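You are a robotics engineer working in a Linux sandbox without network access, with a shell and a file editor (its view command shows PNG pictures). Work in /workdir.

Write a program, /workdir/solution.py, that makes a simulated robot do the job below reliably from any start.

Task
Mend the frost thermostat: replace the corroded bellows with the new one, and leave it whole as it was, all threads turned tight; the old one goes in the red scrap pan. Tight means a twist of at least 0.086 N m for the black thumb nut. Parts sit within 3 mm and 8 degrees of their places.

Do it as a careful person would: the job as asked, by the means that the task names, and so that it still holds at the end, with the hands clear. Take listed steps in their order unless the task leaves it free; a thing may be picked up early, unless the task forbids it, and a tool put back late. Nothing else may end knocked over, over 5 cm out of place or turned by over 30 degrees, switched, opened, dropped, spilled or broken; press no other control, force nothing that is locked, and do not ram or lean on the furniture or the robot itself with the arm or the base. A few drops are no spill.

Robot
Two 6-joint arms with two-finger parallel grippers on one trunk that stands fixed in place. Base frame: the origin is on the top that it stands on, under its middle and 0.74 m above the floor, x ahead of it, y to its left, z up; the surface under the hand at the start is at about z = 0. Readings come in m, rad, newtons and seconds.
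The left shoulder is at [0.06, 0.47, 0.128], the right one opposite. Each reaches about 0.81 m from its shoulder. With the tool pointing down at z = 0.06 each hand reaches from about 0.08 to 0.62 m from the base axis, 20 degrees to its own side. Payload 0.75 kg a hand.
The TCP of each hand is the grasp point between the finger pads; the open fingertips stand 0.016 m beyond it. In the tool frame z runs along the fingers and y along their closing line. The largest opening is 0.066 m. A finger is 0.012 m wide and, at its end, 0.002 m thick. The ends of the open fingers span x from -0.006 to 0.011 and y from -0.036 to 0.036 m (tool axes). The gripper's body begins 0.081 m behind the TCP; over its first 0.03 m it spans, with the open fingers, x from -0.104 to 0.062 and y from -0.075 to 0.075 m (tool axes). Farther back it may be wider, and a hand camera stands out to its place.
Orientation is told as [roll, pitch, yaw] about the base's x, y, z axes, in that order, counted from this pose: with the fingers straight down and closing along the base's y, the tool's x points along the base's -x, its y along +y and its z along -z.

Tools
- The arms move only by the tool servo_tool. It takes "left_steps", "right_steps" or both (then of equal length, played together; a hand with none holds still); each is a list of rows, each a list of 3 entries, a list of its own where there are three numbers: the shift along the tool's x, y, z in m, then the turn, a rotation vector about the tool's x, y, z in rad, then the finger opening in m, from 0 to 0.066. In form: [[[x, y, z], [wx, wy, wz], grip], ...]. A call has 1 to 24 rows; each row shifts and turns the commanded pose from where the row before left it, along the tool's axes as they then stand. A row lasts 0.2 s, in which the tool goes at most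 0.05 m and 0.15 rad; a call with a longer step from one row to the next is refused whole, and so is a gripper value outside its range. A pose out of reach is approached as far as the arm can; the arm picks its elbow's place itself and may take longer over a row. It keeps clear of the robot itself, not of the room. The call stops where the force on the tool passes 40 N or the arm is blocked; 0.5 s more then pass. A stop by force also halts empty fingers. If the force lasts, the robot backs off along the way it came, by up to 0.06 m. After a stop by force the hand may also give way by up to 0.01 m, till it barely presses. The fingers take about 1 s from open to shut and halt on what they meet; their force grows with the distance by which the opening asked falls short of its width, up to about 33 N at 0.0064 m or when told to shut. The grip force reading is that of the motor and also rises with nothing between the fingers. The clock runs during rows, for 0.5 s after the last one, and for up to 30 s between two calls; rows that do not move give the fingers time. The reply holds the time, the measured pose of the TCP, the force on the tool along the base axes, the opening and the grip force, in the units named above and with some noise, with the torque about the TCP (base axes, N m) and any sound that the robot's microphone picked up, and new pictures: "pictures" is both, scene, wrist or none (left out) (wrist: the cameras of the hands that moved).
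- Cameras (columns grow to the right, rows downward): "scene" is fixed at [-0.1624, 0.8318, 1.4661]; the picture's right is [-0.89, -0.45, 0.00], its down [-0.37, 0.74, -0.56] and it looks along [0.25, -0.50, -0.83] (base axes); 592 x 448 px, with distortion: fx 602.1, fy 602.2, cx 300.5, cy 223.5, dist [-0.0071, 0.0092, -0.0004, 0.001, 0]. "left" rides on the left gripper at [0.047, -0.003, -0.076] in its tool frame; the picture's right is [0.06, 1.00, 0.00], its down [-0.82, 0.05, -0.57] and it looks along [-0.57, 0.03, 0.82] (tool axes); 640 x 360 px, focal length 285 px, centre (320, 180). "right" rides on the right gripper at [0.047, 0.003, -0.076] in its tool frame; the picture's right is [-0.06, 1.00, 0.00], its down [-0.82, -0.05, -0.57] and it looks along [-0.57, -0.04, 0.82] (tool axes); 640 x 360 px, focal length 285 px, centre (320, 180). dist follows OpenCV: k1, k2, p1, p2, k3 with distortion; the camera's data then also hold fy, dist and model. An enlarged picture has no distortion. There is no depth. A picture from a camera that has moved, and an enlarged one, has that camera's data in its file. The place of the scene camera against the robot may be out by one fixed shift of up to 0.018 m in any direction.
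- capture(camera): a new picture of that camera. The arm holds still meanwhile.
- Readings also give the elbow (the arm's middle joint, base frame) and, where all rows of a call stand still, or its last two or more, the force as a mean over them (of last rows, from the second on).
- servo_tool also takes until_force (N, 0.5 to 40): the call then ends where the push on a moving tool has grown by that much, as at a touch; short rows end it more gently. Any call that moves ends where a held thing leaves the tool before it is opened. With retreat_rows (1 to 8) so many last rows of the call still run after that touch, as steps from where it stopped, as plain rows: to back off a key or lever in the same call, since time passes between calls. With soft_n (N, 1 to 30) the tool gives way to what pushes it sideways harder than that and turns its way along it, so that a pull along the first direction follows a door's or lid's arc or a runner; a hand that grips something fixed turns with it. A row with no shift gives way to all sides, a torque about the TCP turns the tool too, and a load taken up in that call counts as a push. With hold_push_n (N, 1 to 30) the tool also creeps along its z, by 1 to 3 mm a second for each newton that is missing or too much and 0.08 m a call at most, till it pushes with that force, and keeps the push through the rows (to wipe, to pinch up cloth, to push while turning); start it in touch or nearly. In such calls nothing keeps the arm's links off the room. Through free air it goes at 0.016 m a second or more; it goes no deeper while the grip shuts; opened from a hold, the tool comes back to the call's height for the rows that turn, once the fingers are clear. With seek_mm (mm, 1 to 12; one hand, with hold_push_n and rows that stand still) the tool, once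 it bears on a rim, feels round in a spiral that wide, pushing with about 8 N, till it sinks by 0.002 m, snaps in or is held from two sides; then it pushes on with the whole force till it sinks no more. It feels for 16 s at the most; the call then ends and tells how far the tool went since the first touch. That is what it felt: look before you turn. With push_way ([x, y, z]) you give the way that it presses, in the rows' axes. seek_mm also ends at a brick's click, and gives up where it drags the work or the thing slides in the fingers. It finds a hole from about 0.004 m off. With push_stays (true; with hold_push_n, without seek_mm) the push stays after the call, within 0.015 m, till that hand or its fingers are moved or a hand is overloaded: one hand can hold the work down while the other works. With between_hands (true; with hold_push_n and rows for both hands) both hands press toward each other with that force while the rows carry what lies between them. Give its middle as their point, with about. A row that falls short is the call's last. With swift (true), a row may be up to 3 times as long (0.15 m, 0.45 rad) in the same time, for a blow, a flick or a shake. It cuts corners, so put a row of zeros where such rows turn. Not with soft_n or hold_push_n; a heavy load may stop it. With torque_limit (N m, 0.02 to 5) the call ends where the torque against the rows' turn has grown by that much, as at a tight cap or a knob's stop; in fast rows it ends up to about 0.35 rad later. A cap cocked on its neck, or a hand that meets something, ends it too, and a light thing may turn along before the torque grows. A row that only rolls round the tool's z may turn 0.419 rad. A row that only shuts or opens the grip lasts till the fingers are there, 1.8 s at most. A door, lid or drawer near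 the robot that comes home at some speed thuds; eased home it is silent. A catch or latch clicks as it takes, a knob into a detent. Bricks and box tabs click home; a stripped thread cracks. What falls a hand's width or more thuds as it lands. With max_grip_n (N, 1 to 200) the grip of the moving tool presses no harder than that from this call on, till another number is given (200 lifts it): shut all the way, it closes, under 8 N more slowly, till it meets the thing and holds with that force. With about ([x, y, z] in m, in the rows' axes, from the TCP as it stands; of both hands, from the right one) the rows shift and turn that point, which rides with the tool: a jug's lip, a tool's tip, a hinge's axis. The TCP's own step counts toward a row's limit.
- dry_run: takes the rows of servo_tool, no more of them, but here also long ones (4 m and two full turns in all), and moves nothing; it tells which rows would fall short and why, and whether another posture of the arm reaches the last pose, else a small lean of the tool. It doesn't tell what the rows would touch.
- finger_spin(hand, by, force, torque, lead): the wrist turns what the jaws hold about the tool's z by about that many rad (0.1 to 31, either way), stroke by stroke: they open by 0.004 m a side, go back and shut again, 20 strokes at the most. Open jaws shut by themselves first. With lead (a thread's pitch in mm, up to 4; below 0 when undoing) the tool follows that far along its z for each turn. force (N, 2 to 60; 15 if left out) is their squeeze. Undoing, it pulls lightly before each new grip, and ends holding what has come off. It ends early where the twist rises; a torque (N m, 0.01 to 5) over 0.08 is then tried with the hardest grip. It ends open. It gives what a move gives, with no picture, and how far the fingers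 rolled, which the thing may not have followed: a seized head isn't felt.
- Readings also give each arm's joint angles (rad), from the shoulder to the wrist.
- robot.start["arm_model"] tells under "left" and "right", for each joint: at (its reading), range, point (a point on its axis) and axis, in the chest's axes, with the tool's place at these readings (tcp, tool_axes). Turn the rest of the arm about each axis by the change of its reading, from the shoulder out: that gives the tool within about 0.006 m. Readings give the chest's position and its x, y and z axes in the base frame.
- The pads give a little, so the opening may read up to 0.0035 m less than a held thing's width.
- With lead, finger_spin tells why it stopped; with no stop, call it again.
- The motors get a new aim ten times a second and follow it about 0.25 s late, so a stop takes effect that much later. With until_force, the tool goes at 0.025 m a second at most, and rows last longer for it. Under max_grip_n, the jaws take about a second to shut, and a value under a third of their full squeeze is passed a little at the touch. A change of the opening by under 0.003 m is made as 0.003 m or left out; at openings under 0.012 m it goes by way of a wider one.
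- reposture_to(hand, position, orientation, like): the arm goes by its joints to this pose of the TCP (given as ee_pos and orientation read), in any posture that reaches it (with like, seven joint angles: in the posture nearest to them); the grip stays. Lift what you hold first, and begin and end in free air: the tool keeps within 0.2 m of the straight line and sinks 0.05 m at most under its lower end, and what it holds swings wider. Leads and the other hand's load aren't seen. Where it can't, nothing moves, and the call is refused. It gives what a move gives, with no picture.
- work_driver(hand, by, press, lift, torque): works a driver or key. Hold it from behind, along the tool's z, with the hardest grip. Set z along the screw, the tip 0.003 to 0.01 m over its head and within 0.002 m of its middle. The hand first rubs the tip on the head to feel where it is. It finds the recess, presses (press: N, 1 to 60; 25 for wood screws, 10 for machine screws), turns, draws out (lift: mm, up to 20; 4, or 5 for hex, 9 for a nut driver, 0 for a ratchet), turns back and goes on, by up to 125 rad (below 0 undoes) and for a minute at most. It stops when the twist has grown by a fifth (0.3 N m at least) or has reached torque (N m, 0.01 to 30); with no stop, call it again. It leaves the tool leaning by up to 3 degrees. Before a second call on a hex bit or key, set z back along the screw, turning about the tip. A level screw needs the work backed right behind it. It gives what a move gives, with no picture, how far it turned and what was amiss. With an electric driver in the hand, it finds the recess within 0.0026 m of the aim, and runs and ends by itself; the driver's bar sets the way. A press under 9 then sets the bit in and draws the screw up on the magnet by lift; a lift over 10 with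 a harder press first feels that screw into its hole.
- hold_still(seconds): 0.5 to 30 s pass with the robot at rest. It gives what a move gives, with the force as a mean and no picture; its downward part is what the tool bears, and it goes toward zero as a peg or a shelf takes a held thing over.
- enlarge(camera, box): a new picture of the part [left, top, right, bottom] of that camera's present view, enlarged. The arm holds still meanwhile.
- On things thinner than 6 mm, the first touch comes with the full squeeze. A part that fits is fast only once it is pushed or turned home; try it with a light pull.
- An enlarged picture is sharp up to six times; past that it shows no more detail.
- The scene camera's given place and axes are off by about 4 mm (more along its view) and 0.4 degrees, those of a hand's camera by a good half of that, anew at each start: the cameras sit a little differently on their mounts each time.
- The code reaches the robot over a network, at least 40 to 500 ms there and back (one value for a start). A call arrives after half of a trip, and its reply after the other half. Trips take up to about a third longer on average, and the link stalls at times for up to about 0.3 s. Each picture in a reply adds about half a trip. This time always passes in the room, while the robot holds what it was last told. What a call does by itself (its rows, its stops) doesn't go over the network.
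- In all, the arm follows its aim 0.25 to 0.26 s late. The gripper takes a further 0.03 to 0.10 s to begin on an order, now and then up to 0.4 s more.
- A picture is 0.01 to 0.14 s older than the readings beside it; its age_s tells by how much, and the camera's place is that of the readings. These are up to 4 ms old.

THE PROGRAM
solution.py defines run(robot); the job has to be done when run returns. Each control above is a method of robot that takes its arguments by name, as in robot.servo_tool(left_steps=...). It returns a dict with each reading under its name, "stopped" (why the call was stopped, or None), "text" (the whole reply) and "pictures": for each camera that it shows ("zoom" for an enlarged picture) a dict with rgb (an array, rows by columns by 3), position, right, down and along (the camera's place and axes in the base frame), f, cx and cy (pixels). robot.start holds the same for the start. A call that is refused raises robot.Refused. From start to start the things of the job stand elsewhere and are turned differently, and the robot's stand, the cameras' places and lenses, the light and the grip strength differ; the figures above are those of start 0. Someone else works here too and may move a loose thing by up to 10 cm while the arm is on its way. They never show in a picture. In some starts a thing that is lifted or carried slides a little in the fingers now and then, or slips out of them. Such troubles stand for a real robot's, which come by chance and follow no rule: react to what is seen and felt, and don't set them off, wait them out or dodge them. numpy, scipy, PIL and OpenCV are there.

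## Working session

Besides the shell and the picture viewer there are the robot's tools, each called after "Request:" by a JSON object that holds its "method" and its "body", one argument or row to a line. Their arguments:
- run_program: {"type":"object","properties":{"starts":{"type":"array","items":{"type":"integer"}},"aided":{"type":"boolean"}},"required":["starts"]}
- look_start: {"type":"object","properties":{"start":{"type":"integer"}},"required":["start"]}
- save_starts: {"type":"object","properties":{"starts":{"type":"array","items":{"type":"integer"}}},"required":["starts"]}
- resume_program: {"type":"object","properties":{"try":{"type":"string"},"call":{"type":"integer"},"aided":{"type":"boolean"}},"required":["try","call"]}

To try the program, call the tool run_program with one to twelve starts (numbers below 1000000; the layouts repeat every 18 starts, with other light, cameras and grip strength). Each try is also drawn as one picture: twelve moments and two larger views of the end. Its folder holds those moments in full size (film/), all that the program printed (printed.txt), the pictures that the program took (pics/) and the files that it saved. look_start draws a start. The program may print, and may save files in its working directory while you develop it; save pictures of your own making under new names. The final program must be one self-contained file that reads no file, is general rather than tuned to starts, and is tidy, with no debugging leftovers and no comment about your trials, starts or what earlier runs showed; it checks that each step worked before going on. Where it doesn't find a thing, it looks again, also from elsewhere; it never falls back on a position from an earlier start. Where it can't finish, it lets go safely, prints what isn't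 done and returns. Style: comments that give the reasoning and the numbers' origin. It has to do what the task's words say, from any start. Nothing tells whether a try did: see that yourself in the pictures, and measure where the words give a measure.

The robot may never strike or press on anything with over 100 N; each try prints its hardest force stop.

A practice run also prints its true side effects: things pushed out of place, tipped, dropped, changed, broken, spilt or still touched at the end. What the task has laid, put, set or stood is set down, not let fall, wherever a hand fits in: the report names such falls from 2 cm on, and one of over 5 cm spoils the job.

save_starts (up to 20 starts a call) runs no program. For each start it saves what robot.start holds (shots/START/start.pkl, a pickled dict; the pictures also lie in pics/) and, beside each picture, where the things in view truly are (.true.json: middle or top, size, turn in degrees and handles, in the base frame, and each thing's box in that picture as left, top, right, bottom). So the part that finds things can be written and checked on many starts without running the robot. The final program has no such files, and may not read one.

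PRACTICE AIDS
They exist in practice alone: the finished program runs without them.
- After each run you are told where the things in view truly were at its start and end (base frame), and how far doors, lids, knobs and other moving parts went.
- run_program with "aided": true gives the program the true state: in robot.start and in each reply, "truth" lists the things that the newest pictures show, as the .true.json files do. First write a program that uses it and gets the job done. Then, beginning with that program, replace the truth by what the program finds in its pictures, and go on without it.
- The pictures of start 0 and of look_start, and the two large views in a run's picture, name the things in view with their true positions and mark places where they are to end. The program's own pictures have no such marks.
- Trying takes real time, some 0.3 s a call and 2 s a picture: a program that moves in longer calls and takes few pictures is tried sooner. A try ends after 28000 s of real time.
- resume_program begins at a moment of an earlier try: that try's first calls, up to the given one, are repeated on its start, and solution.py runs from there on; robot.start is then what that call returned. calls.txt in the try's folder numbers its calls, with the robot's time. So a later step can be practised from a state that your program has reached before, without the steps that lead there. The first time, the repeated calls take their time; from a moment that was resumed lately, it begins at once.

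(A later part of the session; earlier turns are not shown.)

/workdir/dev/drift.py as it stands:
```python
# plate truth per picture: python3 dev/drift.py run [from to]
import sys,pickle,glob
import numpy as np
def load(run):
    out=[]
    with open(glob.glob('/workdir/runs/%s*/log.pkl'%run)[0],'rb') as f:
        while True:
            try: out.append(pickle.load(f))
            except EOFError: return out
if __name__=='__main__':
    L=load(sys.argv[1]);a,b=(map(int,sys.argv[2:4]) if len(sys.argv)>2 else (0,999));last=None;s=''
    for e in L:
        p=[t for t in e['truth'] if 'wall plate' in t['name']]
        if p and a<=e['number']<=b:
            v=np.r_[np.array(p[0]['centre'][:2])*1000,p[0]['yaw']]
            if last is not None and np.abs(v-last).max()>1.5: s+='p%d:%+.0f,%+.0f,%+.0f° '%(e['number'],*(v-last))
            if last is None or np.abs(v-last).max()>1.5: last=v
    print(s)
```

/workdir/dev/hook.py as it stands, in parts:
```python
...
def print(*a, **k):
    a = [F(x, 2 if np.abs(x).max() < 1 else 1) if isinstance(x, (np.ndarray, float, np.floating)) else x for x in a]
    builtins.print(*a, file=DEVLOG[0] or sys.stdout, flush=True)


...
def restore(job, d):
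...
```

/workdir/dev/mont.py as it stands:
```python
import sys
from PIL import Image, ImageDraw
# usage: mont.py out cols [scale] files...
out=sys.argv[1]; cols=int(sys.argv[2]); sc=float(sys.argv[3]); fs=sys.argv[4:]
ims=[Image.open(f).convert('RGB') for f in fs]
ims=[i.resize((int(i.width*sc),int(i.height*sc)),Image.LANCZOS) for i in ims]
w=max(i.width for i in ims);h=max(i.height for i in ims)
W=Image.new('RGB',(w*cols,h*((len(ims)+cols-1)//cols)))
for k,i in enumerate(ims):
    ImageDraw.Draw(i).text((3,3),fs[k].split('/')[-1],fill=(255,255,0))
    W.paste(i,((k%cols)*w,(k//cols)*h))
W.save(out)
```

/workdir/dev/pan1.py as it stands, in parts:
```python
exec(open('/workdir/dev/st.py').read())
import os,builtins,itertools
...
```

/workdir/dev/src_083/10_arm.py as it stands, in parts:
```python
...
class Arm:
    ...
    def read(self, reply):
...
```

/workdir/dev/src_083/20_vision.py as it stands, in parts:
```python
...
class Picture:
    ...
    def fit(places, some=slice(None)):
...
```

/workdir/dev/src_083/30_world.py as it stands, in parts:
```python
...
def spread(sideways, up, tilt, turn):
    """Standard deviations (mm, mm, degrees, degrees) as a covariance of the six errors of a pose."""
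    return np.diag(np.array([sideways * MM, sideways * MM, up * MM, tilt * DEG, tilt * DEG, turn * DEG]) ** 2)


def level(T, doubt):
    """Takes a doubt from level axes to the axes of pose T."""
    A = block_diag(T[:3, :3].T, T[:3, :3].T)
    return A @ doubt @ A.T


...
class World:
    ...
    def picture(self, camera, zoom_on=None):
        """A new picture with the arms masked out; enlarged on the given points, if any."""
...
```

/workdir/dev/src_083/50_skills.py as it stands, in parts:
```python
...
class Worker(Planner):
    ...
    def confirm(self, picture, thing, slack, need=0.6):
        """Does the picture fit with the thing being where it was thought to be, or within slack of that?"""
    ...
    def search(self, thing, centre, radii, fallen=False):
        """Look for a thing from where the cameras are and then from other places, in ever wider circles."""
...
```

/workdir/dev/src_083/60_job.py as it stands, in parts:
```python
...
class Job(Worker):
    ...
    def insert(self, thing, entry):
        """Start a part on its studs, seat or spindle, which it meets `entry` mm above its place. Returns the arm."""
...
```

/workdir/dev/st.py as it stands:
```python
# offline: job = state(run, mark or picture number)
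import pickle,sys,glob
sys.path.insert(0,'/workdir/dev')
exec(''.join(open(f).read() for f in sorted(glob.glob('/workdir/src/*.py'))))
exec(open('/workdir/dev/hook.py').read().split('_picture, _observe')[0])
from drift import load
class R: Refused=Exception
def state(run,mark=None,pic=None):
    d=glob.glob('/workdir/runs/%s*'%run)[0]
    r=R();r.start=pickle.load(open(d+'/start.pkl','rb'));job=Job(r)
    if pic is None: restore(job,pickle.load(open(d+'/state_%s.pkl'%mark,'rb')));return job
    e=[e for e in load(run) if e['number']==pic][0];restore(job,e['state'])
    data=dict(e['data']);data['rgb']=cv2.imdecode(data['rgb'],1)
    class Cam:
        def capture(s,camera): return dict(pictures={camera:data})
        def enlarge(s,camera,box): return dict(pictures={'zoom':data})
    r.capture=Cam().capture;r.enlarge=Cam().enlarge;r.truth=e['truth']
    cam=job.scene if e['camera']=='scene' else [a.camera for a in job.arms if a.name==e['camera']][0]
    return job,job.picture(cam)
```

```bash
cd /workdir; R=runs/083_start721; python3 dev/mont.py /tmp/m.png 2 0.8 $R/v_097_*.jpg $R/v_098_*.jpg $R/v_100_*.jpg $R/v_114_*.jpg; python3 - <<'EOF'
import sys;sys.path.insert(0,'/workdir/dev')
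from drift import load
for e in load('083_start721'):
    if 95<=e['number']<=101 or e['number'] in(110,114,117,160,200,240): print(e['number'],[(t['name'].split()[-1],[round(c*1000) for c in t['centre']],t['yaw'],t['tilt']) for t in e['truth'] if t['name'].split()[-1] in('plate','bellows','bridge','nut') and 'corr' not in t['name']])
EOF
grep -n "^ *42[0-9]\|^ *419" $R/calls.txt | cut -c1-400
```

```text
95 [('plate', [248, -131, 25], -57.0, 0), ('bellows', [252, -137, 22], -36.0, 0), ('bridge', [253, -137, 51], -57.0, 0), ('nut', [233, -102, 63], -116.0, 0), ('nut', [337, -136, 5], -76.0, 0)]
96 [('plate', [248, -131, 25], -57.0, 0), ('bellows', [252, -137, 22], -36.0, 0), ('bridge', [253, -137, 51], -57.0, 0), ('nut', [232, -106, 62], -117.0, 1)]
97 [('plate', [248, -131, 24], -57.0, 0), ('bellows', [252, -137, 21], -36.0, 0), ('bridge', [253, -137, 50], -57.0, 0), ('nut', [233, -104, 54], -116.0, 9), ('nut', [337, -136, 5], -76.0, 0)]
98 [('plate', [250, -128, 25], -57.0, 1), ('bellows', [267, -128, 28], -48.0, 3), ('bridge', [252, -137, 53], -57.0, 10), ('nut', [233, -104, 51], -117.0, 2)]
99 [('plate', [250, -130, 25], -57.0, 0), ('bellows', [267, -130, 27], -48.0, 2), ('bridge', [252, -138, 53], -57.0, 9), ('nut', [233, -105, 50], 109.0, 0), ('nut', [337, -136, 5], -76.0, 0)]
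100 [('plate', [250, -129, 25], -57.0, 0), ('bellows', [267, -129, 27], -48.0, 2), ('bridge', [252, -137, 53], -57.0, 9), ('nut', [234, -104, 50], 109.0, 0)]
101 [('plate', [250, -130, 25], -57.0, 0), ('bellows', [267, -130, 27], -48.0, 2), ('bridge', [252, -138, 53], -57.0, 10), ('nut', [233, -105, 50], 154.0, 0), ('nut', [337, -136, 5], -76.0, 0)]
110 [('plate', [249, -128, 25], -58.0, 0), ('bellows', [269, -127, 27], -49.0, 4), ('bridge', [252, -136, 52], -58.0, 4), ('nut', [233, -103, 47], -27.0, 0)]
114 [('plate', [230, -133, 25], -95.0, 0), ('bellows', [246, -144, 27], -86.0, 3), ('bridge', [229, -140, 52], -96.0, 2), ('nut', [232, -103, 46], 47.0, 0)]
117 [('plate', [230, -132, 25], -90.0, 0), ('bellows', [247, -143, 27], -79.0, 3), ('bridge', [230, -140, 52], -90.0, 2), ('nut', [230, -102, 46], 34.0, 0), ('nut', [337, -136, 5], -76.0, 0)]
160 [('plate', [200, -133, 24], -143.0, 0), ('bellows', [202, -153, 27], -130.0, 4), ('bridge', [193, -137, 52], -143.0, 4), ('nut', [224, -115, 47], -66.0, 0), ('nut', [337, -136, 5], -76.0, 0)]
200 [('plate', [199, -103, 25], 147.0, 0), ('bellows', [181, -113, 27], 159.0, 4), ('bridge', [192, -98, 52], 146.0, 2), ('nut', [224, -120, 46], -113.0, 0), ('nut', [337, -136, 5], -76.0, 0)]
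240 [('plate', [198, -108, 25], 145.0, 0), ('bellows', [179, -116, 27], 157.0, 7), ('bridge', [193, -102, 51], 145.0, 7), ('nut', [223, -125, 48], 19.0, 0), ('nut', [337, -136, 5], -76.0, 0)]
419:419 798.6 s servo_tool
420:420 800.0 s servo_tool
421:421 800.1 s capture
422:422 801.7 s servo_tool
423:423 803.1 s servo_tool
424:424 804.6 s servo_tool
425:425 804.7 s capture
426:426 806.2 s servo_tool
427:427 808.4 s servo_tool
428:428 808.5 s capture
429:429 810.8 s servo_tool
```

View /tmp/m.png

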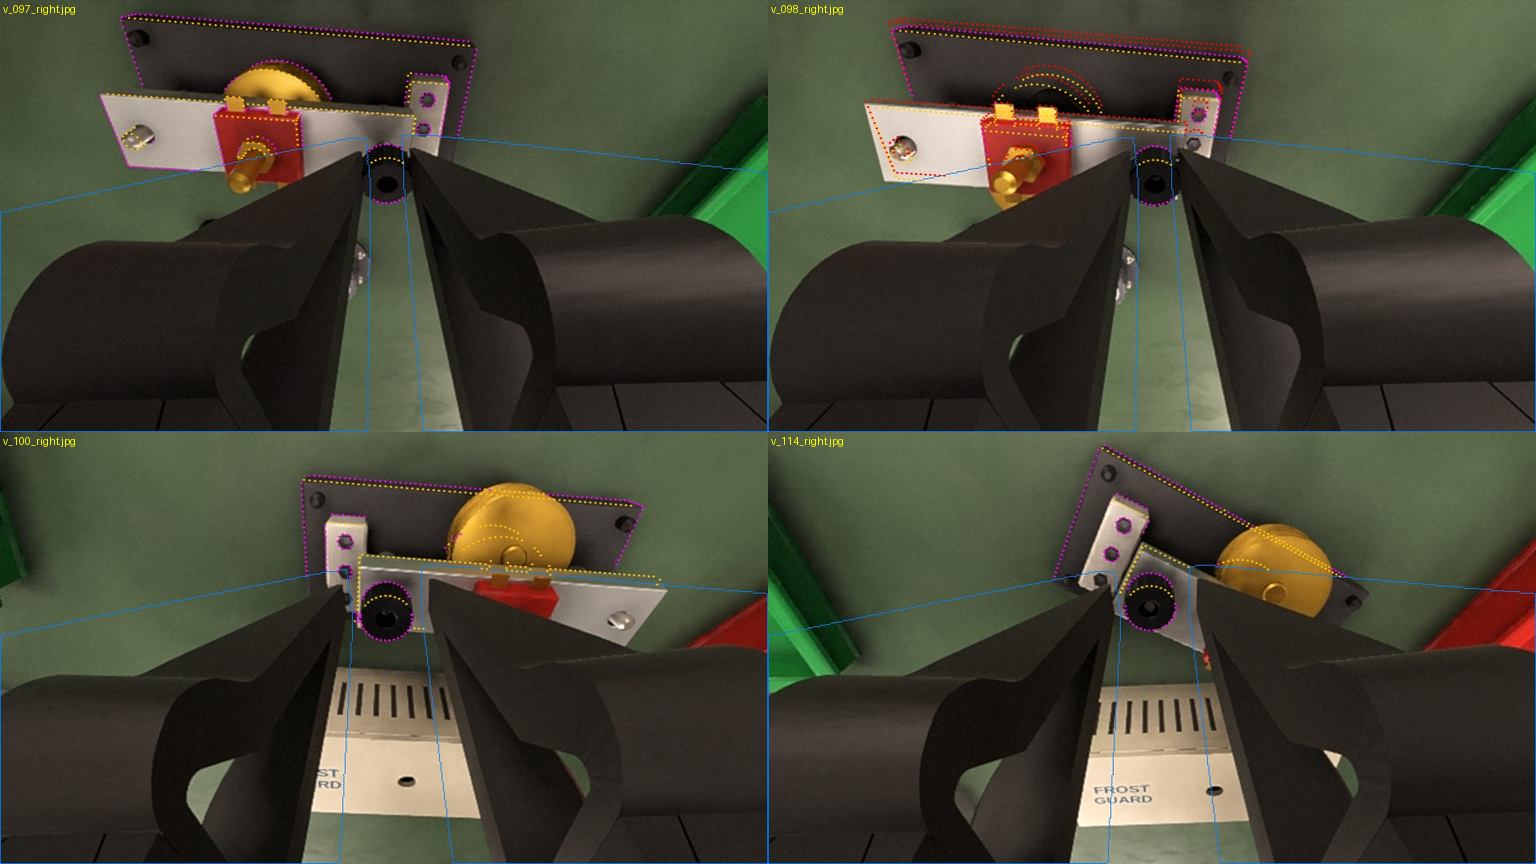

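```bash
cd /workdir; cat src/10_arm.py; sed -n 258,312p src/60_job.py
```

```text
# ---------------------------------------------------------------- the arms

FINGERS_DOWN = np.diag([-1.0, 1.0, -1.0])
JOINTS = [0, 1, 3, 4, 5, 6]          # the third of the seven listed joints does not move
OPEN = 0.066
# A joint is a spring towards its aim. It slips once it lags by more than BAND, and creeps inside
# that band with the time constant CREEP. All three were measured with slow ramps and steps.
STIFFNESS = np.array([70.0, 220.0, 400.0, 20.0, 60.0, 10.0])            # N m / rad
BAND = np.array([0.25, 1.08, 0.57, 0.18, 0.43, 0.35]) * DEG
CREEP = np.array([13.0, 28.0, 8.5, 30.0, 18.0, 12.0])                   # s
SAG = np.array([0.0, -0.6, 0.0, 0.15, 0.0, 0.0]) * DEG                  # aim - angle of a joint at ease
ROW, STILL = 0.2, (np.zeros(3), np.zeros(3))                            # s; a row that does not move
STRETCH = 0.598          # shoulder to wrist; 0.606 is the straight arm


class Kinematics:
    def __init__(self, model, chest):
        self.at = np.array(model["at"])[JOINTS]
        self.limits = np.array(model["range"])[JOINTS]
        self.points = apply(chest, np.array(model["point"])[JOINTS])
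        axes = np.array(model["axis"])[JOINTS] @ chest[:3, :3].T
        self.axes = axes / np.linalg.norm(axes, axis=1)[:, None]
        self.tool = chest @ pose(Rotation.from_matrix(np.array(model["tool_axes"]).T).as_matrix(), model["tcp"])
        self.roll_sign = np.sign(self.axes[5] @ self.tool[:3, 2])

    def chain(self, q):
        """The tool's pose, and a point on each joint's axis with that axis."""
        R, p, points, axes = np.eye(3), np.zeros(3), [], []
        for axis, point, turn in zip(self.axes, self.points, q - self.at):
            here = R @ point + p
            points.append(here)
            axes.append(R @ axis)
            R = R @ rot(axis * turn)
            p = here - R @ point
        return pose(R, p) @ self.tool, np.array(points), np.array(axes)

    def forward(self, q):
        return self.chain(q)[0]

    def jacobian(self, q):
        T, points, axes = self.chain(q)
        return T, np.c_[np.cross(axes, T[:3, 3] - points), axes].T

    def inverse(self, T, q):
        for _ in range(30):
            now, J = self.jacobian(q)
            error = gap(now, T)
            if np.abs(error).max() < 1e-6:
                break
            step = np.linalg.solve(J.T @ J + 1e-7 * np.eye(6), J.T @ error)
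            q = q + step * min(1.0, 0.3 / (np.abs(step).max() + 1e-12))
        return q

    def to_wrist(self, T):
        """From the shoulder to the wrist's middle, with the tool at T."""
        return apply(T @ inv(self.tool), self.points[4]) - self.points[1]

    def solve(self, T):
        """The angles for pose T with the elbow up and the wrist not flipped over."""
        way, way_at_start = self.to_wrist(T), self.to_wrist(self.tool)
        waist = self.at[0] + self.axes[0, 2] * wrap(np.arctan2(way[1], way[0]) - np.arctan2(way_at_start[1], way_at_start[0]))
        q = np.array([waist, 0.2, 1.3, 0.0, 1.3, 0.0])
        q[5] = self.roll_sign * yaw_of(inv(self.forward(q)) @ T)
        q = self.inverse(T, q)
        return np.r_[q[:5], wrap(q[5])]


class Arm:
    """One arm: steers the soft, sticky joints to where the hand should truly be."""

    def __init__(self, robot, name, start, model):
        self.robot, self.name, self.other = robot, name, None
        self.kin = Kinematics(model, pose(np.array(start["chest axes"]).T, start["chest position"]))
        self.offset = np.zeros(6)        # true joint angles minus the read ones, learnt from the pictures
        self.opening, self.told_opening, self.hold, self.heard = OPEN, OPEN, None, ""
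        self.read(start)
        self.ease, self.seen_at, self.astray = SAG, self.q, True
        self.aim_here()

    def aim_here(self):
        """The commanded pose is now the measured one. Any more ease than posture explains had made up for a wrong aim."""
        self.aim, self.ease_doubt = self.q, np.full(6, (0.5 * DEG) ** 2)
        self.ease = np.clip(self.ease, SAG - 0.6 * DEG, SAG + 0.6 * DEG)

    def read(self, reply):
        name = self.name
        told = pose(Rotation.from_euler("xyz", reply[name + "_orientation"]).as_matrix() @ FINGERS_DOWN,
                    reply[name + "_ee_pos"])
        # Angles are told in steps of 0.1 degrees, the place in steps of 0.1 mm: weigh them so.
        q = np.array(reply[name + "_joint angles"])[JOINTS]
        T, J = self.kin.jacobian(q)
        weight = np.r_[np.full(3, 1 / 0.04e-3), np.full(3, 1 / (0.035 * DEG))]
        A = J * weight[:, None]
        self.q = q + np.linalg.solve(A.T @ A + np.eye(6) / (0.04 * DEG) ** 2, A.T @ (weight * gap(T, told)))
        self.time = reply["t"]
        self.width = reply[name + "_gripper_width"]
        self.force = np.array(reply[name + "_contact_force"])
        self.torque = np.array(reply[name + "_torque"])

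    @property
    def T(self):
        """The true pose of the hand, as far as it is known."""
        return self.kin.forward(self.q + self.offset)

    @property
    def roll_angle(self):
        """The last joint's angle, counted clockwise as seen from above a hand that points down."""
        return self.kin.roll_sign * self.q[5]

    def correct(self, error):
        self.offset = self.offset + error

    def angles_for(self, T, near=None):
        return self.kin.inverse(T, (self.q if near is None else near) + self.offset) - self.offset

    def reach(self, T):
        """The angles for pose T, or None where the arm cannot work well: stretched, at a limit, or with a straight wrist."""
        if not 0.2 < norm(self.kin.to_wrist(T)) < STRETCH:
            return None
        q = self.kin.solve(T) - self.offset
        inside = (np.abs(q - self.kin.limits.mean(1)) < np.ptp(self.kin.limits, axis=1) / 2 - 0.1).all()
        return q if inside and q[4] > 0.4 and abs(q[3]) < 1.4 else None

    def play(self, steps, aims, **options):
        """One call with these steps, which take the joints' aim through aims. Returns why it ended early, if it did."""
        # A row that only works the fingers lasts till they are there; they go first, so that they drag nothing along.
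        fingers = int(self.opening != self.told_opening)
        steps, aims = [STILL] * fingers + steps, [self.aim] * (1 + fingers) + aims
        rows = [[np.asarray(move).tolist(), np.asarray(turn).tolist(), float(self.opening)] for move, turn in steps]
        reply = self.robot.servo_tool(**{self.name + "_steps": rows}, **options)
        self.read(reply)
        self.other.read(reply)
        self.heard += " ".join(line for line in reply["text"].split("\n") if line.startswith("heard"))
        self.told_opening = self.opening
        # A row that would lead into the robot itself is left out, and is the call's last.
        short = re.search(r"as far as the arm can: row (\d+)", reply["text"])
        self.aim = aims[int(short[1]) - 1 if short else -1]
        self.astray |= bool(short)
        # A stop makes the measured pose the commanded one, for both arms; they may have moved on before it is read.
        for arm in (self, self.other) if reply["stopped"] else ():
            arm.aim_here()
            arm.astray = True
        if "left the tool" in str(reply["stopped"]):
            raise Trouble("something has slipped from the %s hand" % self.name)
        return reply["stopped"] or short and "out of reach"

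    def resync(self):
        """Rows are steps from a commanded pose that is never told. In free air, this makes it known again."""
        self.astray, T = False, self.kin.forward(self.q)
        with suppress(self.robot.Refused):
            reply = self.robot.reposture_to(hand=self.name, position=T[:3, 3].tolist(), like=np.insert(self.q, 2, 0).tolist(),
                                            orientation=Rotation.from_matrix(T[:3, :3] @ FINGERS_DOWN).as_euler("xyz").tolist())
            self.aim_here()
            self.read(reply)

    def send(self, aims, free=True, **options):
        """Play one row for each set of joint aims. In free air, learn from the outcome where the joints are at ease."""
        for first in range(0, len(aims), 23):
            part, q, time = [self.aim] + aims[first:first + 23], self.q, self.time
            poses = [self.kin.forward(aim) for aim in part]
            steps = [inv(A) @ B for A, B in zip(poses, poses[1:])]
            stopped = self.play([(D[:3, 3], rotvec(D[:3, :3])) for D in steps], part[1:], **options)
            if stopped:
                return stopped
            if free:
                self.learn_ease(q, part, self.time - time)
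        return None

    def learn_ease(self, q, aims, duration):
        def outcome(ease):
            angle = q
            spans = [max(duration - ROW * len(aims) - 0.1, 0.0)] + [ROW] * (len(aims) - 2) + [0.5]
            for aim, span in zip(aims, spans):
                lag = np.clip(aim - ease - angle, -BAND, BAND)
                angle = aim - ease - lag * np.exp(-span / CREEP)
            return angle
        probe = np.sqrt(self.ease_doubt)
        slope = (outcome(self.ease + probe) - outcome(self.ease - probe)) / (2 * probe)
        self.ease_doubt = self.ease_doubt + (0.02 * DEG) ** 2 + min(0.3 * norm(self.q - q), 0.2) * (1.0 * DEG) ** 2
        noise = (0.04 * DEG) ** 2 + (0.12 * DEG * slope) ** 2
        gain = self.ease_doubt * slope / (self.ease_doubt * slope ** 2 + noise)
        surprise = np.clip(self.q - outcome(self.ease), -1.5 * DEG, 1.5 * DEG)      # more means that something was in the way
        self.ease = np.clip(self.ease + gain * surprise, SAG - 1.5 * DEG, SAG + 1.5 * DEG)
        self.ease_doubt = self.ease_doubt * (1 - gain * slope)

    def ramp(self, start, end, speed=0.1):
        """Joint aims, one a row, that lead evenly from start to end within the limits of a row."""
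        way = [self.kin.forward(q) for q in np.linspace(start, end, 6)]
        step = 5 * np.array([gap(A, B) for A, B in zip(way, way[1:])])
        count = max(np.linalg.norm(step[:, :3], axis=1).max() / (speed * ROW), np.linalg.norm(step[:, 3:], axis=1).max() / 0.135,
                    np.abs(end - start)[:5].max() / 0.1, 1)
        return list(np.linspace(start, end, int(np.ceil(count)) + 1)[1:])

    def stride(self, *targets, speed=0.1, dwell=4, **options):
        """Take the joints through these sets of angles."""
        aims, here = [self.aim], self.q
        for target in np.clip(targets, *(self.kin.limits + [0.04, -0.04]).T):
            change = target - here
            # Lead by most of the friction band for a real move; a tiny one is left to the creep, which
            # cannot overshoot. The shoulder hardly creeps, so it is led sooner.
            lead = np.sign(change) * np.minimum(np.abs(change) * [2, 8, 2, 2, 2, 2], [0.7, 0.88, 0.7, 0.7, 0.7, 0.7] * BAND)
            first, last = here + self.ease + lead, target + self.ease + lead
            leg = self.ramp(first, last, speed)
            aims += self.ramp(aims[-1], first) + leg if len(leg) > 1 else self.ramp(aims[-1], last)
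            here = target
        return self.send(aims[1:] + aims[-1:] * dwell, **options)

    def roll(self, angle, step=0.35, **options):
        """Turn about the tool's z alone; such rows may be longer. Clockwise from above is positive."""
        count = max(int(np.ceil(abs(angle) / step)), 1)
        aims = list(np.linspace(self.aim, self.aim + np.eye(6)[5] * self.kin.roll_sign * angle, count + 1)[1:])
        return self.play([(np.zeros(3), [0, 0, angle / count])] * count + [STILL], aims + aims[-1:], **options)

    def nudge(self, T, **options):
        """A small move, made by the wrist where a slight lean allows it: the wrist sticks least."""
        error = gap(self.T, T)
        lean = norm(error[3:])
        error[3:] *= max(0.0, 1 - 0.3 * DEG / (lean + 1e-9))
        if norm(error[:3]) > 4 * MM or lean > 1.2 * DEG:
            return self.stride(self.angles_for(T), **options)
        weight = np.array([1, 1, 0.5, 0.04, 0.04, 0.08])
        A = self.kin.jacobian(self.q + self.offset)[1] * weight[:, None]
        reluctance = np.diag([0.1, 0.01, 0.15, 0.03, 0.03, 0.01]) ** 2
        return self.stride(self.q + np.linalg.solve(A.T @ A + reluctance, A.T @ (weight * error)), **options)

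    def settle(self, T, within=0.5, tries=6, **options):
        """Bring the hand to pose T, to within so many mm sideways."""
        for _ in range(tries):
            error = gap(self.T, T)
            if norm(error[:2]) < within * MM and abs(error[2]) < (within + 0.4) * MM and norm(error[3:]) < 1.2 * DEG:
                return True
            self.nudge(T, **options)
        return False

    def come_down(self, T, within):
        """Arrive at pose T from above, so that the joints have taken up their slack and will go on straight."""
        aim = T
        for _ in range(4):
            self.stride(self.angles_for(raised(aim, 8)), self.angles_for(aim), speed=0.03, dwell=0, free=False)
            error = gap(self.T, T)
            print("      come_down", error[:3] / MM, error[3:] / DEG)  # DEV
            if norm(error[:2]) < within * MM and abs(error[2]) < 2 * MM and norm(error[3:]) < 0.8 * DEG:
                return
            aim = moved(aim, 0.6 * error)

    def go_on(self, mm):
        """Go on downwards by so many mm."""
        start = self.T
        aims = [self.aim + self.angles_for(raised(start, -part)) - self.q for part in np.linspace(0, mm, 2 + int(mm / 4))[1:]]
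        return self.send(aims + aims[-1:], free=False)

    def rock(self, point, angle):
        """Lean the hand all round about a point, while it presses on as before."""
        pivot, start = pose(None, point), self.T
        leans = [rot(angle * np.array([np.cos(way), np.sin(way), 0])) for way in np.arange(18) * 40 * DEG] + [np.eye(3)] * 2
        return self.send([self.aim + self.angles_for(pivot @ pose(lean) @ inv(pivot) @ start) - self.q for lean in leans], free=False)

    def loaded(self, q, force):
        """The aims with which the hand, held at angles q, exerts this force (base axes)."""
        torque = self.kin.jacobian(q)[1][:3].T @ force
        spring = torque / STIFFNESS
        return q + self.ease + spring + np.clip(3 * spring, -0.85 * BAND, 0.85 * BAND)

    def push(self, force, q=None, speed=0.02):
        aim = self.loaded(self.q if q is None else q, np.asarray(force, float))
        return self.send(self.ramp(self.aim, aim, speed) + [aim] * 2, free=False)

    def grip(self, opening, **options):
        self.opening = opening
        return self.send([self.aim] * 2, free=False, **options)
            self.pick(thing)
        if thing.parent in self.arms:
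            self.park(thing.parent, thing.T[:2, 3])

    # ---- threads

    def remoteness(self, nut):
        """A cost for a nut that even the nearer arm has to stretch for; a nearly straight arm steers badly."""
        return (max(min(norm(arm.kin.to_wrist(nut.T @ nut.grip.poses[0][1])) for arm in self.arms) - 0.545, 0) / 0.01) ** 2

    def strokes(self, nut):
        """The arm that can best turn a nut, and between which angles of its last joint."""
        def way(arm):
            cost, G = min(((self.strain(arm, nut.T @ G, nut.grip.opening, nut.grip.rise), G) for _, G in nut.grip.poses), key=lambda way: way[0])
            low, high = self.roll_range(arm, nut.T @ G, nut.grip.opening)
            return cost + self.remoteness(nut) / 2 + (6 / (high - low - FLAT / 2) if high - low > FLAT else np.inf), arm, low, high

        cost, *best = self.with_room(lambda: min(map(way, self.arms), key=lambda way: way[0]), 6)
        if cost == np.inf:
            raise Trouble("there is no room to turn the %s" % nut.name)
        return best

    def grip_nut(self, arm, nut, start, end):
        """Shut the fingers on two flats of a nut, for a stroke of the last joint from about start towards end."""
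        holds = [(arm.kin.roll_sign * q[5], G) for _, G in nut.grip.poses for q in [arm.reach(nut.T @ G)] if q is not None]
        holds = sorted((hold for hold in holds if -0.02 < (hold[0] - start) / (end - start) < 1), key=lambda hold: abs(hold[0] - start))
        if not holds:
            raise Trouble("no hand can get at the %s" % nut.name)
        roll, G = holds[0]
        if arm.opening > 0:
            self.hover(arm, nut, holds[:5][-1][1], nut.grip)     # a look from the other side shows where the hand's own axis is
            self.reach_round(arm, nut, G, nut.grip)
        else:
            # The press has slid the fingertips down to the bridge. They must not sink beside it when they open.
            arm.push([0, 0, 2])
            arm.opening = 25 * MM
            arm.nudge(nut.T @ flat(0, 0, yaw_of(inv(nut.T) @ arm.T) + np.pi) @ nut.grip.poses[0][1])
            arm.roll(roll - arm.roll_angle, 0.4)
            self.look(arm, nut)
            arm.settle(nut.T @ G, 0.5, 4)
        self.shut_on(arm, nut, nut.grip)

    def twist(self, arm, nut, angle, press, **options):
        """One stroke, clockwise if positive. Tells if the nut has held against it.

        The press keeps the thermostat from turning along. Under it the hand strays, so it aims back to where the work began.
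        """
        start, roll, strayed = self.plate.T, arm.roll_angle, ((self.plate.T - self.bench) @ nut.home)[:3, 3] * [1, 1, 0]
        back = -strayed * min(0.6, 2.5 * MM / (norm(strayed) + 1e-9)) * (0.3 < self.turns_up[nut] < THREAD - 1)
        arm.push([0, 0, -press], arm.angles_for(pose(None, back) @ arm.T))
        stopped = arm.roll(angle, **options)
        angle = arm.roll_angle - roll
        self.turns_up[nut] -= angle / TURN
        self.fit_on(nut)
        self.follow(arm, nut, angle)
```

```bash
cd /workdir; cat > dev/jolt.py <<'EOF'
import sys,re,glob,os;sys.path.insert(0,'/workdir/dev')
from drift import load
import numpy as np
rows=[]
for d in sys.argv[1:]:
    run=os.path.basename(d); text=open(d+'/dev.txt').read()
    L={e['number']:e['truth'] for e in load(run)}
    def tr(n,name,near=None):
        c=[t for t in L.get(n,[]) if name in t['name']]
        if near is not None: c=sorted(c,key=lambda t:-t['centre'][2])
        return c[0] if c else None
    for seg in re.findall(r'STEP 1[12] .*?(?=\nSTEP|\Z)',text,re.S):
        last=None;k=0;pics=[]
        for l in seg.split('\n'):
            m=re.match(r'  p(\d+) ',l)
            if m and (not pics or pics[-1]!=int(m[1])): pics.append(int(m[1]))
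            if l.startswith('   insert'):
                k+=1;v=[float(x) for x in l.split()[1].split(',')];F=float(l.split(',')[-1])
                a,b=pics[-2:];pa,pb=tr(a,'wall plate'),tr(b,'wall plate');ba,bb=tr(a,'new bell'),tr(b,'new bell');na,nb=tr(a,'nut',1),tr(b,'nut',1);br=tr(b,'bridge')
                dp=np.hypot(*(np.array(pa['centre'][:2])-pb['centre'][:2]))*1000 if pa and pb else -1
                db=np.hypot(*(np.array(ba['centre'][:2])-bb['centre'][:2]))*1000 if ba and bb else -1
                rows.append((run,b,k,np.hypot(*v[:2]),v[2],F,dp,db,na and na['tilt'],nb and nb['tilt'],br and br['tilt']))
                if v[2]<6.5:k=0
print(len(rows),'tries;',sum(r[4]>=6.5 for r in rows),'misses; engaged offset pct',np.percentile([r[3] for r in rows if r[4]<6.5],[50,80,95]).round(2))
for r in rows:
    if r[2]>1 or r[4]>=6.5 or r[6]>1.5 or (r[10] or 0)>1: print('%s p%d try%d off %.1f z %.1f F %.0f plate %.1f bellows %.1f nut tilt %s->%s bridge %s'%r)
EOF
python3 dev/jolt.py runs/06[234]_* runs/070_* runs/08[23]_*
```

```text
153 tries; 37 misses; engaged offset pct [0.57 0.92 1.34]
062_start205 p96 try1 off 2.8 z 8.2 F 17 plate 0.0 bellows 1.4 nut tilt 0->9 bridge 0
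062_start205 p97 try2 off 0.4 z 4.9 F 6 plate 2.8 bellows 7.6 nut tilt 9->0 bridge 7
064_start306 p127 try1 off 0.9 z 6.9 F 15 plate 0.0 bellows 1.0 nut tilt 0->5 bridge 0
064_start306 p128 try2 off 0.9 z 3.6 F 12 plate 1.4 bellows 1.0 nut tilt 5->0 bridge 0
064_start307 p140 try1 off 1.6 z 6.5 F 19 plate 0.0 bellows 0.0 nut tilt 0->0 bridge 0
064_start307 p141 try2 off 0.6 z 6.2 F 21 plate 1.4 bellows 0.0 nut tilt 0->1 bridge 0
070_start403 p125 try1 off 2.3 z 7.9 F 15 plate 0.0 bellows 0.0 nut tilt 0->10 bridge 0
070_start403 p126 try2 off 0.4 z 4.4 F 10 plate 2.2 bellows 2.2 nut tilt 10->0 bridge 0
070_start410 p125 try1 off 1.6 z 8.4 F 16 plate 1.0 bellows 0.0 nut tilt 0->2 bridge 0
070_start410 p126 try2 off 0.8 z 5.2 F 6 plate 0.0 bellows 1.0 nut tilt 2->0 bridge 0
070_start413 p136 try1 off 0.4 z 7.4 F 12 plate 0.0 bellows 0.0 nut tilt 1->0 bridge 0
070_start413 p137 try2 off 0.4 z 4.7 F 8 plate 2.0 bellows 2.2 nut tilt 0->0 bridge 0
070_start415 p102 try1 off 1.4 z 9.0 F 14 plate 0.0 bellows 0.0 nut tilt 0->8 bridge 0
070_start415 p103 try2 off 1.5 z 6.4 F 15 plate 2.2 bellows 2.2 nut tilt 8->0 bridge 0
070_start418 p158 try1 off 1.6 z 7.5 F 15 plate 0.0 bellows 1.0 nut tilt 1->1 bridge 0
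070_start418 p159 try2 off 1.3 z 4.1 F 9 plate 1.4 bellows 1.0 nut tilt 1->0 bridge 0
082_start612 p105 try1 off 1.6 z 7.7 F 18 plate 0.0 bellows 0.0 nut tilt 0->1 bridge 0
082_start612 p106 try2 off 0.7 z 7.9 F 15 plate 0.0 bellows 0.0 nut tilt 1->1 bridge 0
082_start612 p107 try3 off 0.1 z 7.1 F 15 plate 0.0 bellows 0.0 nut tilt 1->2 bridge 0
082_start612 p108 try4 off 1.0 z 4.2 F 12 plate 2.0 bellows 3.0 nut tilt 2->0 bridge 0
082_start614 p99 try1 off 2.9 z 6.7 F 13 plate 0.0 bellows 0.0 nut tilt 1->2 bridge 0
082_start614 p100 try2 off 0.3 z 3.5 F 14 plate 1.0 bellows 1.0 nut tilt 2->0 bridge 0
082_start617 p95 try1 off 0.8 z 6.5 F 14 plate 1.4 bellows 0.0 nut tilt 0->0 bridge 0
082_start618 p124 try1 off 0.5 z 6.9 F 16 plate 1.0 bellows 0.0 nut tilt 1->0 bridge 0
082_start618 p125 try2 off 0.9 z 7.1 F 5 plate 1.0 bellows 1.0 nut tilt 0->1 bridge 1
082_start618 p126 try3 off 0.6 z 5.4 F 6 plate 2.0 bellows 2.0 nut tilt 1->0 bridge 0
082_start620 p129 try1 off 0.7 z 8.3 F 14 plate 0.0 bellows 0.0 nut tilt 1->4 bridge 0
082_start620 p130 try2 off 0.5 z 5.5 F 4 plate 2.2 bellows 1.0 nut tilt 4->0 bridge 0
082_start626 p117 try1 off 0.9 z 7.4 F 13 plate 0.0 bellows 1.0 nut tilt 0->6 bridge 0
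082_start626 p118 try2 off 0.4 z 5.3 F 12 plate 1.0 bellows 1.0 nut tilt 6->0 bridge 0
082_start627 p123 try1 off 0.4 z 7.2 F 14 plate 1.0 bellows 1.0 nut tilt 1->0 bridge 0
082_start627 p124 try2 off 0.4 z 4.4 F 8 plate 1.0 bellows 0.0 nut tilt 0->0 bridge 0
083_start720 p96 try1 off 1.6 z 8.3 F 18 plate 0.0 bellows 1.0 nut tilt 1->3 bridge 0
083_start720 p97 try2 off 0.4 z 7.6 F 12 plate 0.0 bellows 0.0 nut tilt 3->4 bridge 0
083_start720 p98 try3 off 1.1 z 5.4 F 4 plate 1.4 bellows 2.2 nut tilt 4->0 bridge 0
083_start721 p97 try1 off 1.6 z 7.8 F 17 plate 0.0 bellows 0.0 nut tilt 1->9 bridge 0
083_start721 p98 try2 off 2.5 z 5.2 F 7 plate 3.6 bellows 17.5 nut tilt 9->2 bridge 10
083_start721 p185 try1 off 0.5 z 4.7 F 8 plate 0.0 bellows 1.0 nut tilt 1->1 bridge 8
083_start721 p231 try1 off 0.3 z 4.5 F 14 plate 0.0 bellows 1.0 nut tilt 1->0 bridge 7
083_start721 p305 try1 off 0.5 z 4.7 F 15 plate 1.4 bellows 0.0 nut tilt 1->0 bridge 7
083_start722 p127 try1 off 0.5 z 8.4 F 18 plate 1.0 bellows 1.4 nut tilt 0->1 bridge 0
083_start722 p128 try2 off 1.0 z 8.5 F 15 plate 0.0 bellows 0.0 nut tilt 1->0 bridge 0
083_start722 p129 try3 off 0.4 z 8.1 F 16 plate 0.0 bellows 0.0 nut tilt 0->0 bridge 0
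083_start722 p130 try4 off 1.4 z 4.7 F 13 plate 1.4 bellows 1.0 nut tilt 0->0 bridge 0
083_start723 p97 try1 off 0.7 z 7.5 F 15 plate 1.0 bellows 0.0 nut tilt 0->1 bridge 0
083_start723 p98 try2 off 0.5 z 5.8 F 3 plate 1.0 bellows 0.0 nut tilt 1->0 bridge 0
083_start727 p98 try1 off 0.8 z 7.6 F 17 plate 0.0 bellows 0.0 nut tilt 0->6 bridge 0
083_start727 p99 try2 off 0.6 z 5.0 F 4 plate 2.8 bellows 2.8 nut tilt 6->0 bridge 0
083_start728 p131 try1 off 0.9 z 6.9 F 10 plate 0.0 bellows 0.0 nut tilt 1->0 bridge 0
083_start728 p132 try2 off 0.7 z 6.1 F 11 plate 0.0 bellows 0.0 nut tilt 0->0 bridge 0
083_start730 p107 try1 off 0.4 z 5.6 F 5 plate 2.0 bellows 1.4 nut tilt 0->0 bridge 0
083_start730 p142 try1 off 0.4 z 8.1 F 14 plate 1.0 bellows 0.0 nut tilt 0->1 bridge 0
083_start730 p143 try2 off 0.8 z 7.3 F 13 plate 0.0 bellows 0.0 nut tilt 1->6 bridge 0
083_start730 p144 try3 off 0.8 z 7.3 F 11 plate 0.0 bellows 0.0 nut tilt 6->6 bridge 0
083_start730 p145 try4 off 0.5 z 4.6 F 11 plate 0.0 bellows 1.0 nut tilt 6->0 bridge 0
083_start733 p98 try1 off 0.4 z 7.8 F 15 plate 1.0 bellows 1.0 nut tilt 0->0 bridge 0
083_start733 p99 try2 off 0.6 z 7.4 F 17 plate 0.0 bellows 1.0 nut tilt 0->2 bridge 0
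083_start733 p100 try3 off 1.0 z 4.8 F 5 plate 1.4 bellows 2.0 nut tilt 2->0 bridge 0
083_start735 p93 try1 off 1.4 z 8.7 F 16 plate 0.0 bellows 1.0 nut tilt 0->0 bridge 0
083_start735 p94 try2 off 0.4 z 8.2 F 14 plate 0.0 bellows 0.0 nut tilt 0->0 bridge 0
083_start735 p95 try3 off 0.7 z 5.7 F 10 plate 2.8 bellows 2.2 nut tilt 0->0 bridge 0
083_start735 p120 try1 off 1.5 z 7.6 F 16 plate 1.0 bellows 0.0 nut tilt 1->3 bridge 0
083_start735 p121 try2 off 0.6 z 4.4 F 10 plate 1.0 bellows 0.0 nut tilt 3->0 bridge 0
083_start737 p104 try1 off 1.7 z 7.8 F 18 plate 0.0 bellows 0.0 nut tilt 0->3 bridge 0
083_start737 p105 try2 off 0.3 z 4.9 F 10 plate 1.0 bellows 1.0 nut tilt 3->1 bridge 1
083_start737 p131 try1 off 1.9 z 8.1 F 17 plate 0.0 bellows 0.0 nut tilt 1->3 bridge 0
083_start737 p132 try2 off 0.6 z 4.9 F 14 plate 2.0 bellows 1.4 nut tilt 3->0 bridge 0
```

```bash
cd /workdir; cat > dev/jolt2.py <<'EOF'
# share of the seated bellows in the pictures taken while the nuts go on
exec(open('/workdir/dev/st.py').read())
import re,os,builtins
for d in sys.argv[1:]:
    run=os.path.basename(d); text=open(d+'/dev.txt').read(); L={e['number']:e for e in load(run)}
    r=R();r.start=pickle.load(open(d+'/start.pkl','rb'));job=Job(r)
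    seg=re.search(r'STEP 11 .*?(?=\nSTEP|\Z)',text,re.S)
    if not seg: continue
    seg=seg[0]; seg=seg[seg.index('   stroke'):] if '   stroke' in seg else ''
    out=[]
    for n in list(dict.fromkeys(int(x) for x in re.findall(r'\n  p(\d+) ',seg)))[:5:2]:
        e=L[n]
        if e['zoom'] or n+1 not in L: continue
        restore(job,e['state']);dd=dict(e['data']);dd['rgb']=cv2.imdecode(dd['rgb'],1);r.capture=lambda camera:dict(pictures={camera:dd})
        cam=[a.camera for a in job.arms if a.name==e['camera']][0];p=job.picture(cam)
        job.confirm(p,job.plate,level(job.plate.T,spread(6,0,0,5)))
        p.last=None;s=job.fit(p,[job.new],.8).share;k=0 if p.last is None else len(p.last[1])
        out.append('%.2f/%d b%.2f'%(s,k,job.fit(p,[job.bridge],.8).share))
    builtins.print(run[:3],run[9:],'  '.join(out),flush=True)
EOF
export OMP_NUM_THREADS=1; (timeout 570 python3 dev/jolt2.py runs/06[234]_* runs/070_* > /tmp/j0.txt 2>&1 &  timeout 570 python3 dev/jolt2.py runs/08[23]_* > /tmp/j1.txt 2>&1; wait); paste /tmp/j0.txt /tmp/j1.txt | column -t -s$'\t'
```

```text
bash: column: command not found
```

```bash
paste -d'|' /tmp/j0.txt /tmp/j1.txt
```

```text
062 202 0.92/39 b0.88  0.93/40 b0.88  0.93/40 b0.89|082 612 0.83/13 b0.90  0.82/13 b0.90  0.82/18 b0.87
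062 204 0.86/12 b0.97  0.86/12 b0.94  0.86/12 b0.95|082 614 0.84/15 b0.88  0.85/13 b0.85  0.85/14 b0.89
062 205 0.39/38 b0.45  0.30/36 b0.39  0.48/37 b0.08|082 617 0.85/12 b0.98  0.86/10 b0.94  0.85/11 b0.96
063 206 0.84/11 b0.93  0.80/0 b0.94  0.80/0 b0.91|082 618 0.87/12 b0.94  0.86/15 b0.96  0.86/13 b0.96
063 207 0.86/13 b0.93  0.86/13 b0.86  0.86/13 b0.83|082 620 0.83/9 b0.89  0.82/10 b0.90  0.81/8 b0.85
063 208 0.86/12 b0.87  0.86/16 b0.88  0.86/14 b0.94|082 622 0.84/23 b0.87  0.84/23 b0.87  0.84/23 b0.83
063 209 0.80/0 b0.78  0.80/0 b0.72  0.80/0 b0.69|082 624 0.86/16 b0.90  0.86/14 b0.94  0.86/15 b0.89
063 210 0.86/15 b0.96  0.86/13 b0.92  0.86/14 b0.89|082 625 0.87/15 b0.80  0.87/19 b0.80  0.87/17 b0.80
063 212 0.84/8 b0.94  0.85/9 b0.92  0.86/11 b0.93|082 626 0.51/8 b0.92  0.70/11 b0.87  0.49/8 b0.89
063 215 0.85/12 b0.80  0.82/8 b0.80  0.84/11 b0.80|082 627 0.84/9 b0.71  0.80/0 b0.63  0.80/0 b0.69
063 218 0.85/13 b0.93  0.85/12 b0.92  0.86/15 b0.83|082 628 0.85/12 b0.80  0.87/15 b0.80  0.86/13 b0.80
064 306 0.82/15 b0.92  0.83/19 b0.89  0.82/14 b0.88|082 629 0.87/21 b0.80  0.87/21 b0.80  0.86/13 b0.80
064 307 0.92/34 b0.88  0.92/34 b0.91  0.93/35 b0.80|083 720 0.80/0 b0.66  0.80/0 b0.86  0.80/0 b0.78
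064 311 0.80/0 b0.86  0.86/10 b0.94  0.51/11 b0.91|083 721 0.21/33 b0.19  0.23/32 b0.18  0.22/32 b0.16
064 312 0.75/12 b0.97  0.72/14 b0.96  0.87/15 b0.95|083 722 0.86/15 b0.89  0.86/15 b0.90  0.86/15 b0.92
064 317 0.80/0 b0.83  0.80/0 b0.83  0.80/0 b0.85|083 723 0.79/13 b0.93  0.87/15 b0.92  0.86/13 b0.91
064 319 0.88/25 b0.80  0.86/13 b0.80  0.87/18 b0.80|083 725 0.86/14 b0.97  0.85/12 b0.95  0.86/13 b0.94
064 321 0.80/0 b0.67  0.80/0 b0.66  0.80/0 b0.67|083 727 0.92/37 b0.94  0.93/39 b0.91  0.92/38 b0.90
064 322 0.80/0 b0.80  0.83/10 b0.80  0.84/11 b0.80|083 728 0.81/8 b0.92  0.84/8 b0.93  0.80/0 b0.92
064 323 0.80/0 b0.80  0.80/0 b0.80  0.82/9 b0.80|083 730 0.81/15 b0.85  0.81/16 b0.86  0.81/15 b0.85
070 402 0.83/10 b0.97  0.84/11 b0.97  0.84/12 b0.97|083 731 0.80/0 b0.84  0.80/0 b0.84  0.80/0 b0.90
070 403 0.93/39 b0.93  0.93/40 b0.93  0.93/39 b0.90|083 733 0.40/19 b0.80  0.88/26 b0.80  0.86/14 b0.80
070 405 0.79/14 b0.95  0.85/13 b0.94  0.86/13 b0.94|083 735 0.85/9 b0.85  0.84/9 b0.85  0.84/8 b0.85
070 408 0.86/12 b0.92  0.86/12 b0.92  0.85/13 b0.95|083 737 0.87/22 b0.80  0.86/19 b0.80  0.87/22 b0.80
070 409 0.87/14 b0.80  0.87/14 b0.80  0.88/18 b0.80|
070 410 0.84/12 b0.87  0.82/9 b0.85  0.84/11 b0.87|
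070 412 0.80/0 b0.80  0.80/0 b0.80  0.84/11 b0.80|
070 413 0.87/14 b0.80  0.78/11 b0.80  0.80/0 b0.80|
070 414 0.85/11 b0.89  0.85/11 b0.89  0.80/0 b0.92|
070 415 0.93/36 b0.92  0.93/36 b0.91  0.93/36 b0.89|
070 418 0.93/39 b0.88  0.93/41 b0.87  0.92/39 b0.88|
```

```bash
cd /workdir && ls && ls dev | head -100 && wc -l src/* && cat dev/clean.sh dev/mk.sh
```

```text
__pycache__
dev
pics
runs
shots
solution.py
src
start0
b.sh
brief.sh
bundle.py
cal.pkl
cal.py
cal2.py
cal3.py
cal4.py
clean.sh
col1.py
col2.py
col3.py
crop.py
dial1.py
dial2.py
dims.py
drift.py
drop.py
e1.py
e10.py
e11.py
e12.py
e13.py
e14.py
e15.py
e16.py
e17.py
e18.py
e19.py
e2.py
e20.py
e21.py
e22.py
e3.py
e4.py
e5.py
e6.py
e7.py
e8.py
e9.py
f1.py
fliptest.py
h.py
holdtest.py
holdtest2.py
hook.py
i1.py
i2.py
i3.py
i4.py
i5.py
inserr.py
jolt.py
jolt2.py
kall.sh
kin.py
kin_extra.py
knobseq.py
lay.py
lib.py
lift1.py
lifttest.py
loctest.py
m0.py
mk.sh
mkstate.py
mont.py
moved.py
nt.py
nutlog.py
pan1.py
plot.py
r1.py
r2.py
replay.py
s1.py
s2.py
s3.py
s4.py
s5.py
shares.py
show.sh
solution_078.py
src_052
src_053
src_054
src_059
src_060
src_062
src_063
src_064
src_070
src_078
src_082
src_083
src_old
src_pre_ctx8
st.py
stress.py
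sub.py
   105 src/00_geometry.py
   272 src/10_arm.py
   339 src/20_vision.py
    41 src/25_parts.py
   288 src/30_world.py
   216 src/40_plan.py
    40 src/45_dial.py
   311 src/50_skills.py
   584 src/60_job.py
  2196 total
cd /workdir; cat src/*.py | grep -v "# DEV" > solution.py; python3 -m py_compile solution.py && python3 -m pyflakes solution.py 2>/dev/null; grep -n "traceback\| F(\|print(" solution.py; wc solution.py
# usage: sh dev/mk.sh [extra file]   (dev build with hooks)
cd /workdir; cat src/*.py dev/hook.py $1 > solution.py; python3 -m py_compile solution.py
```

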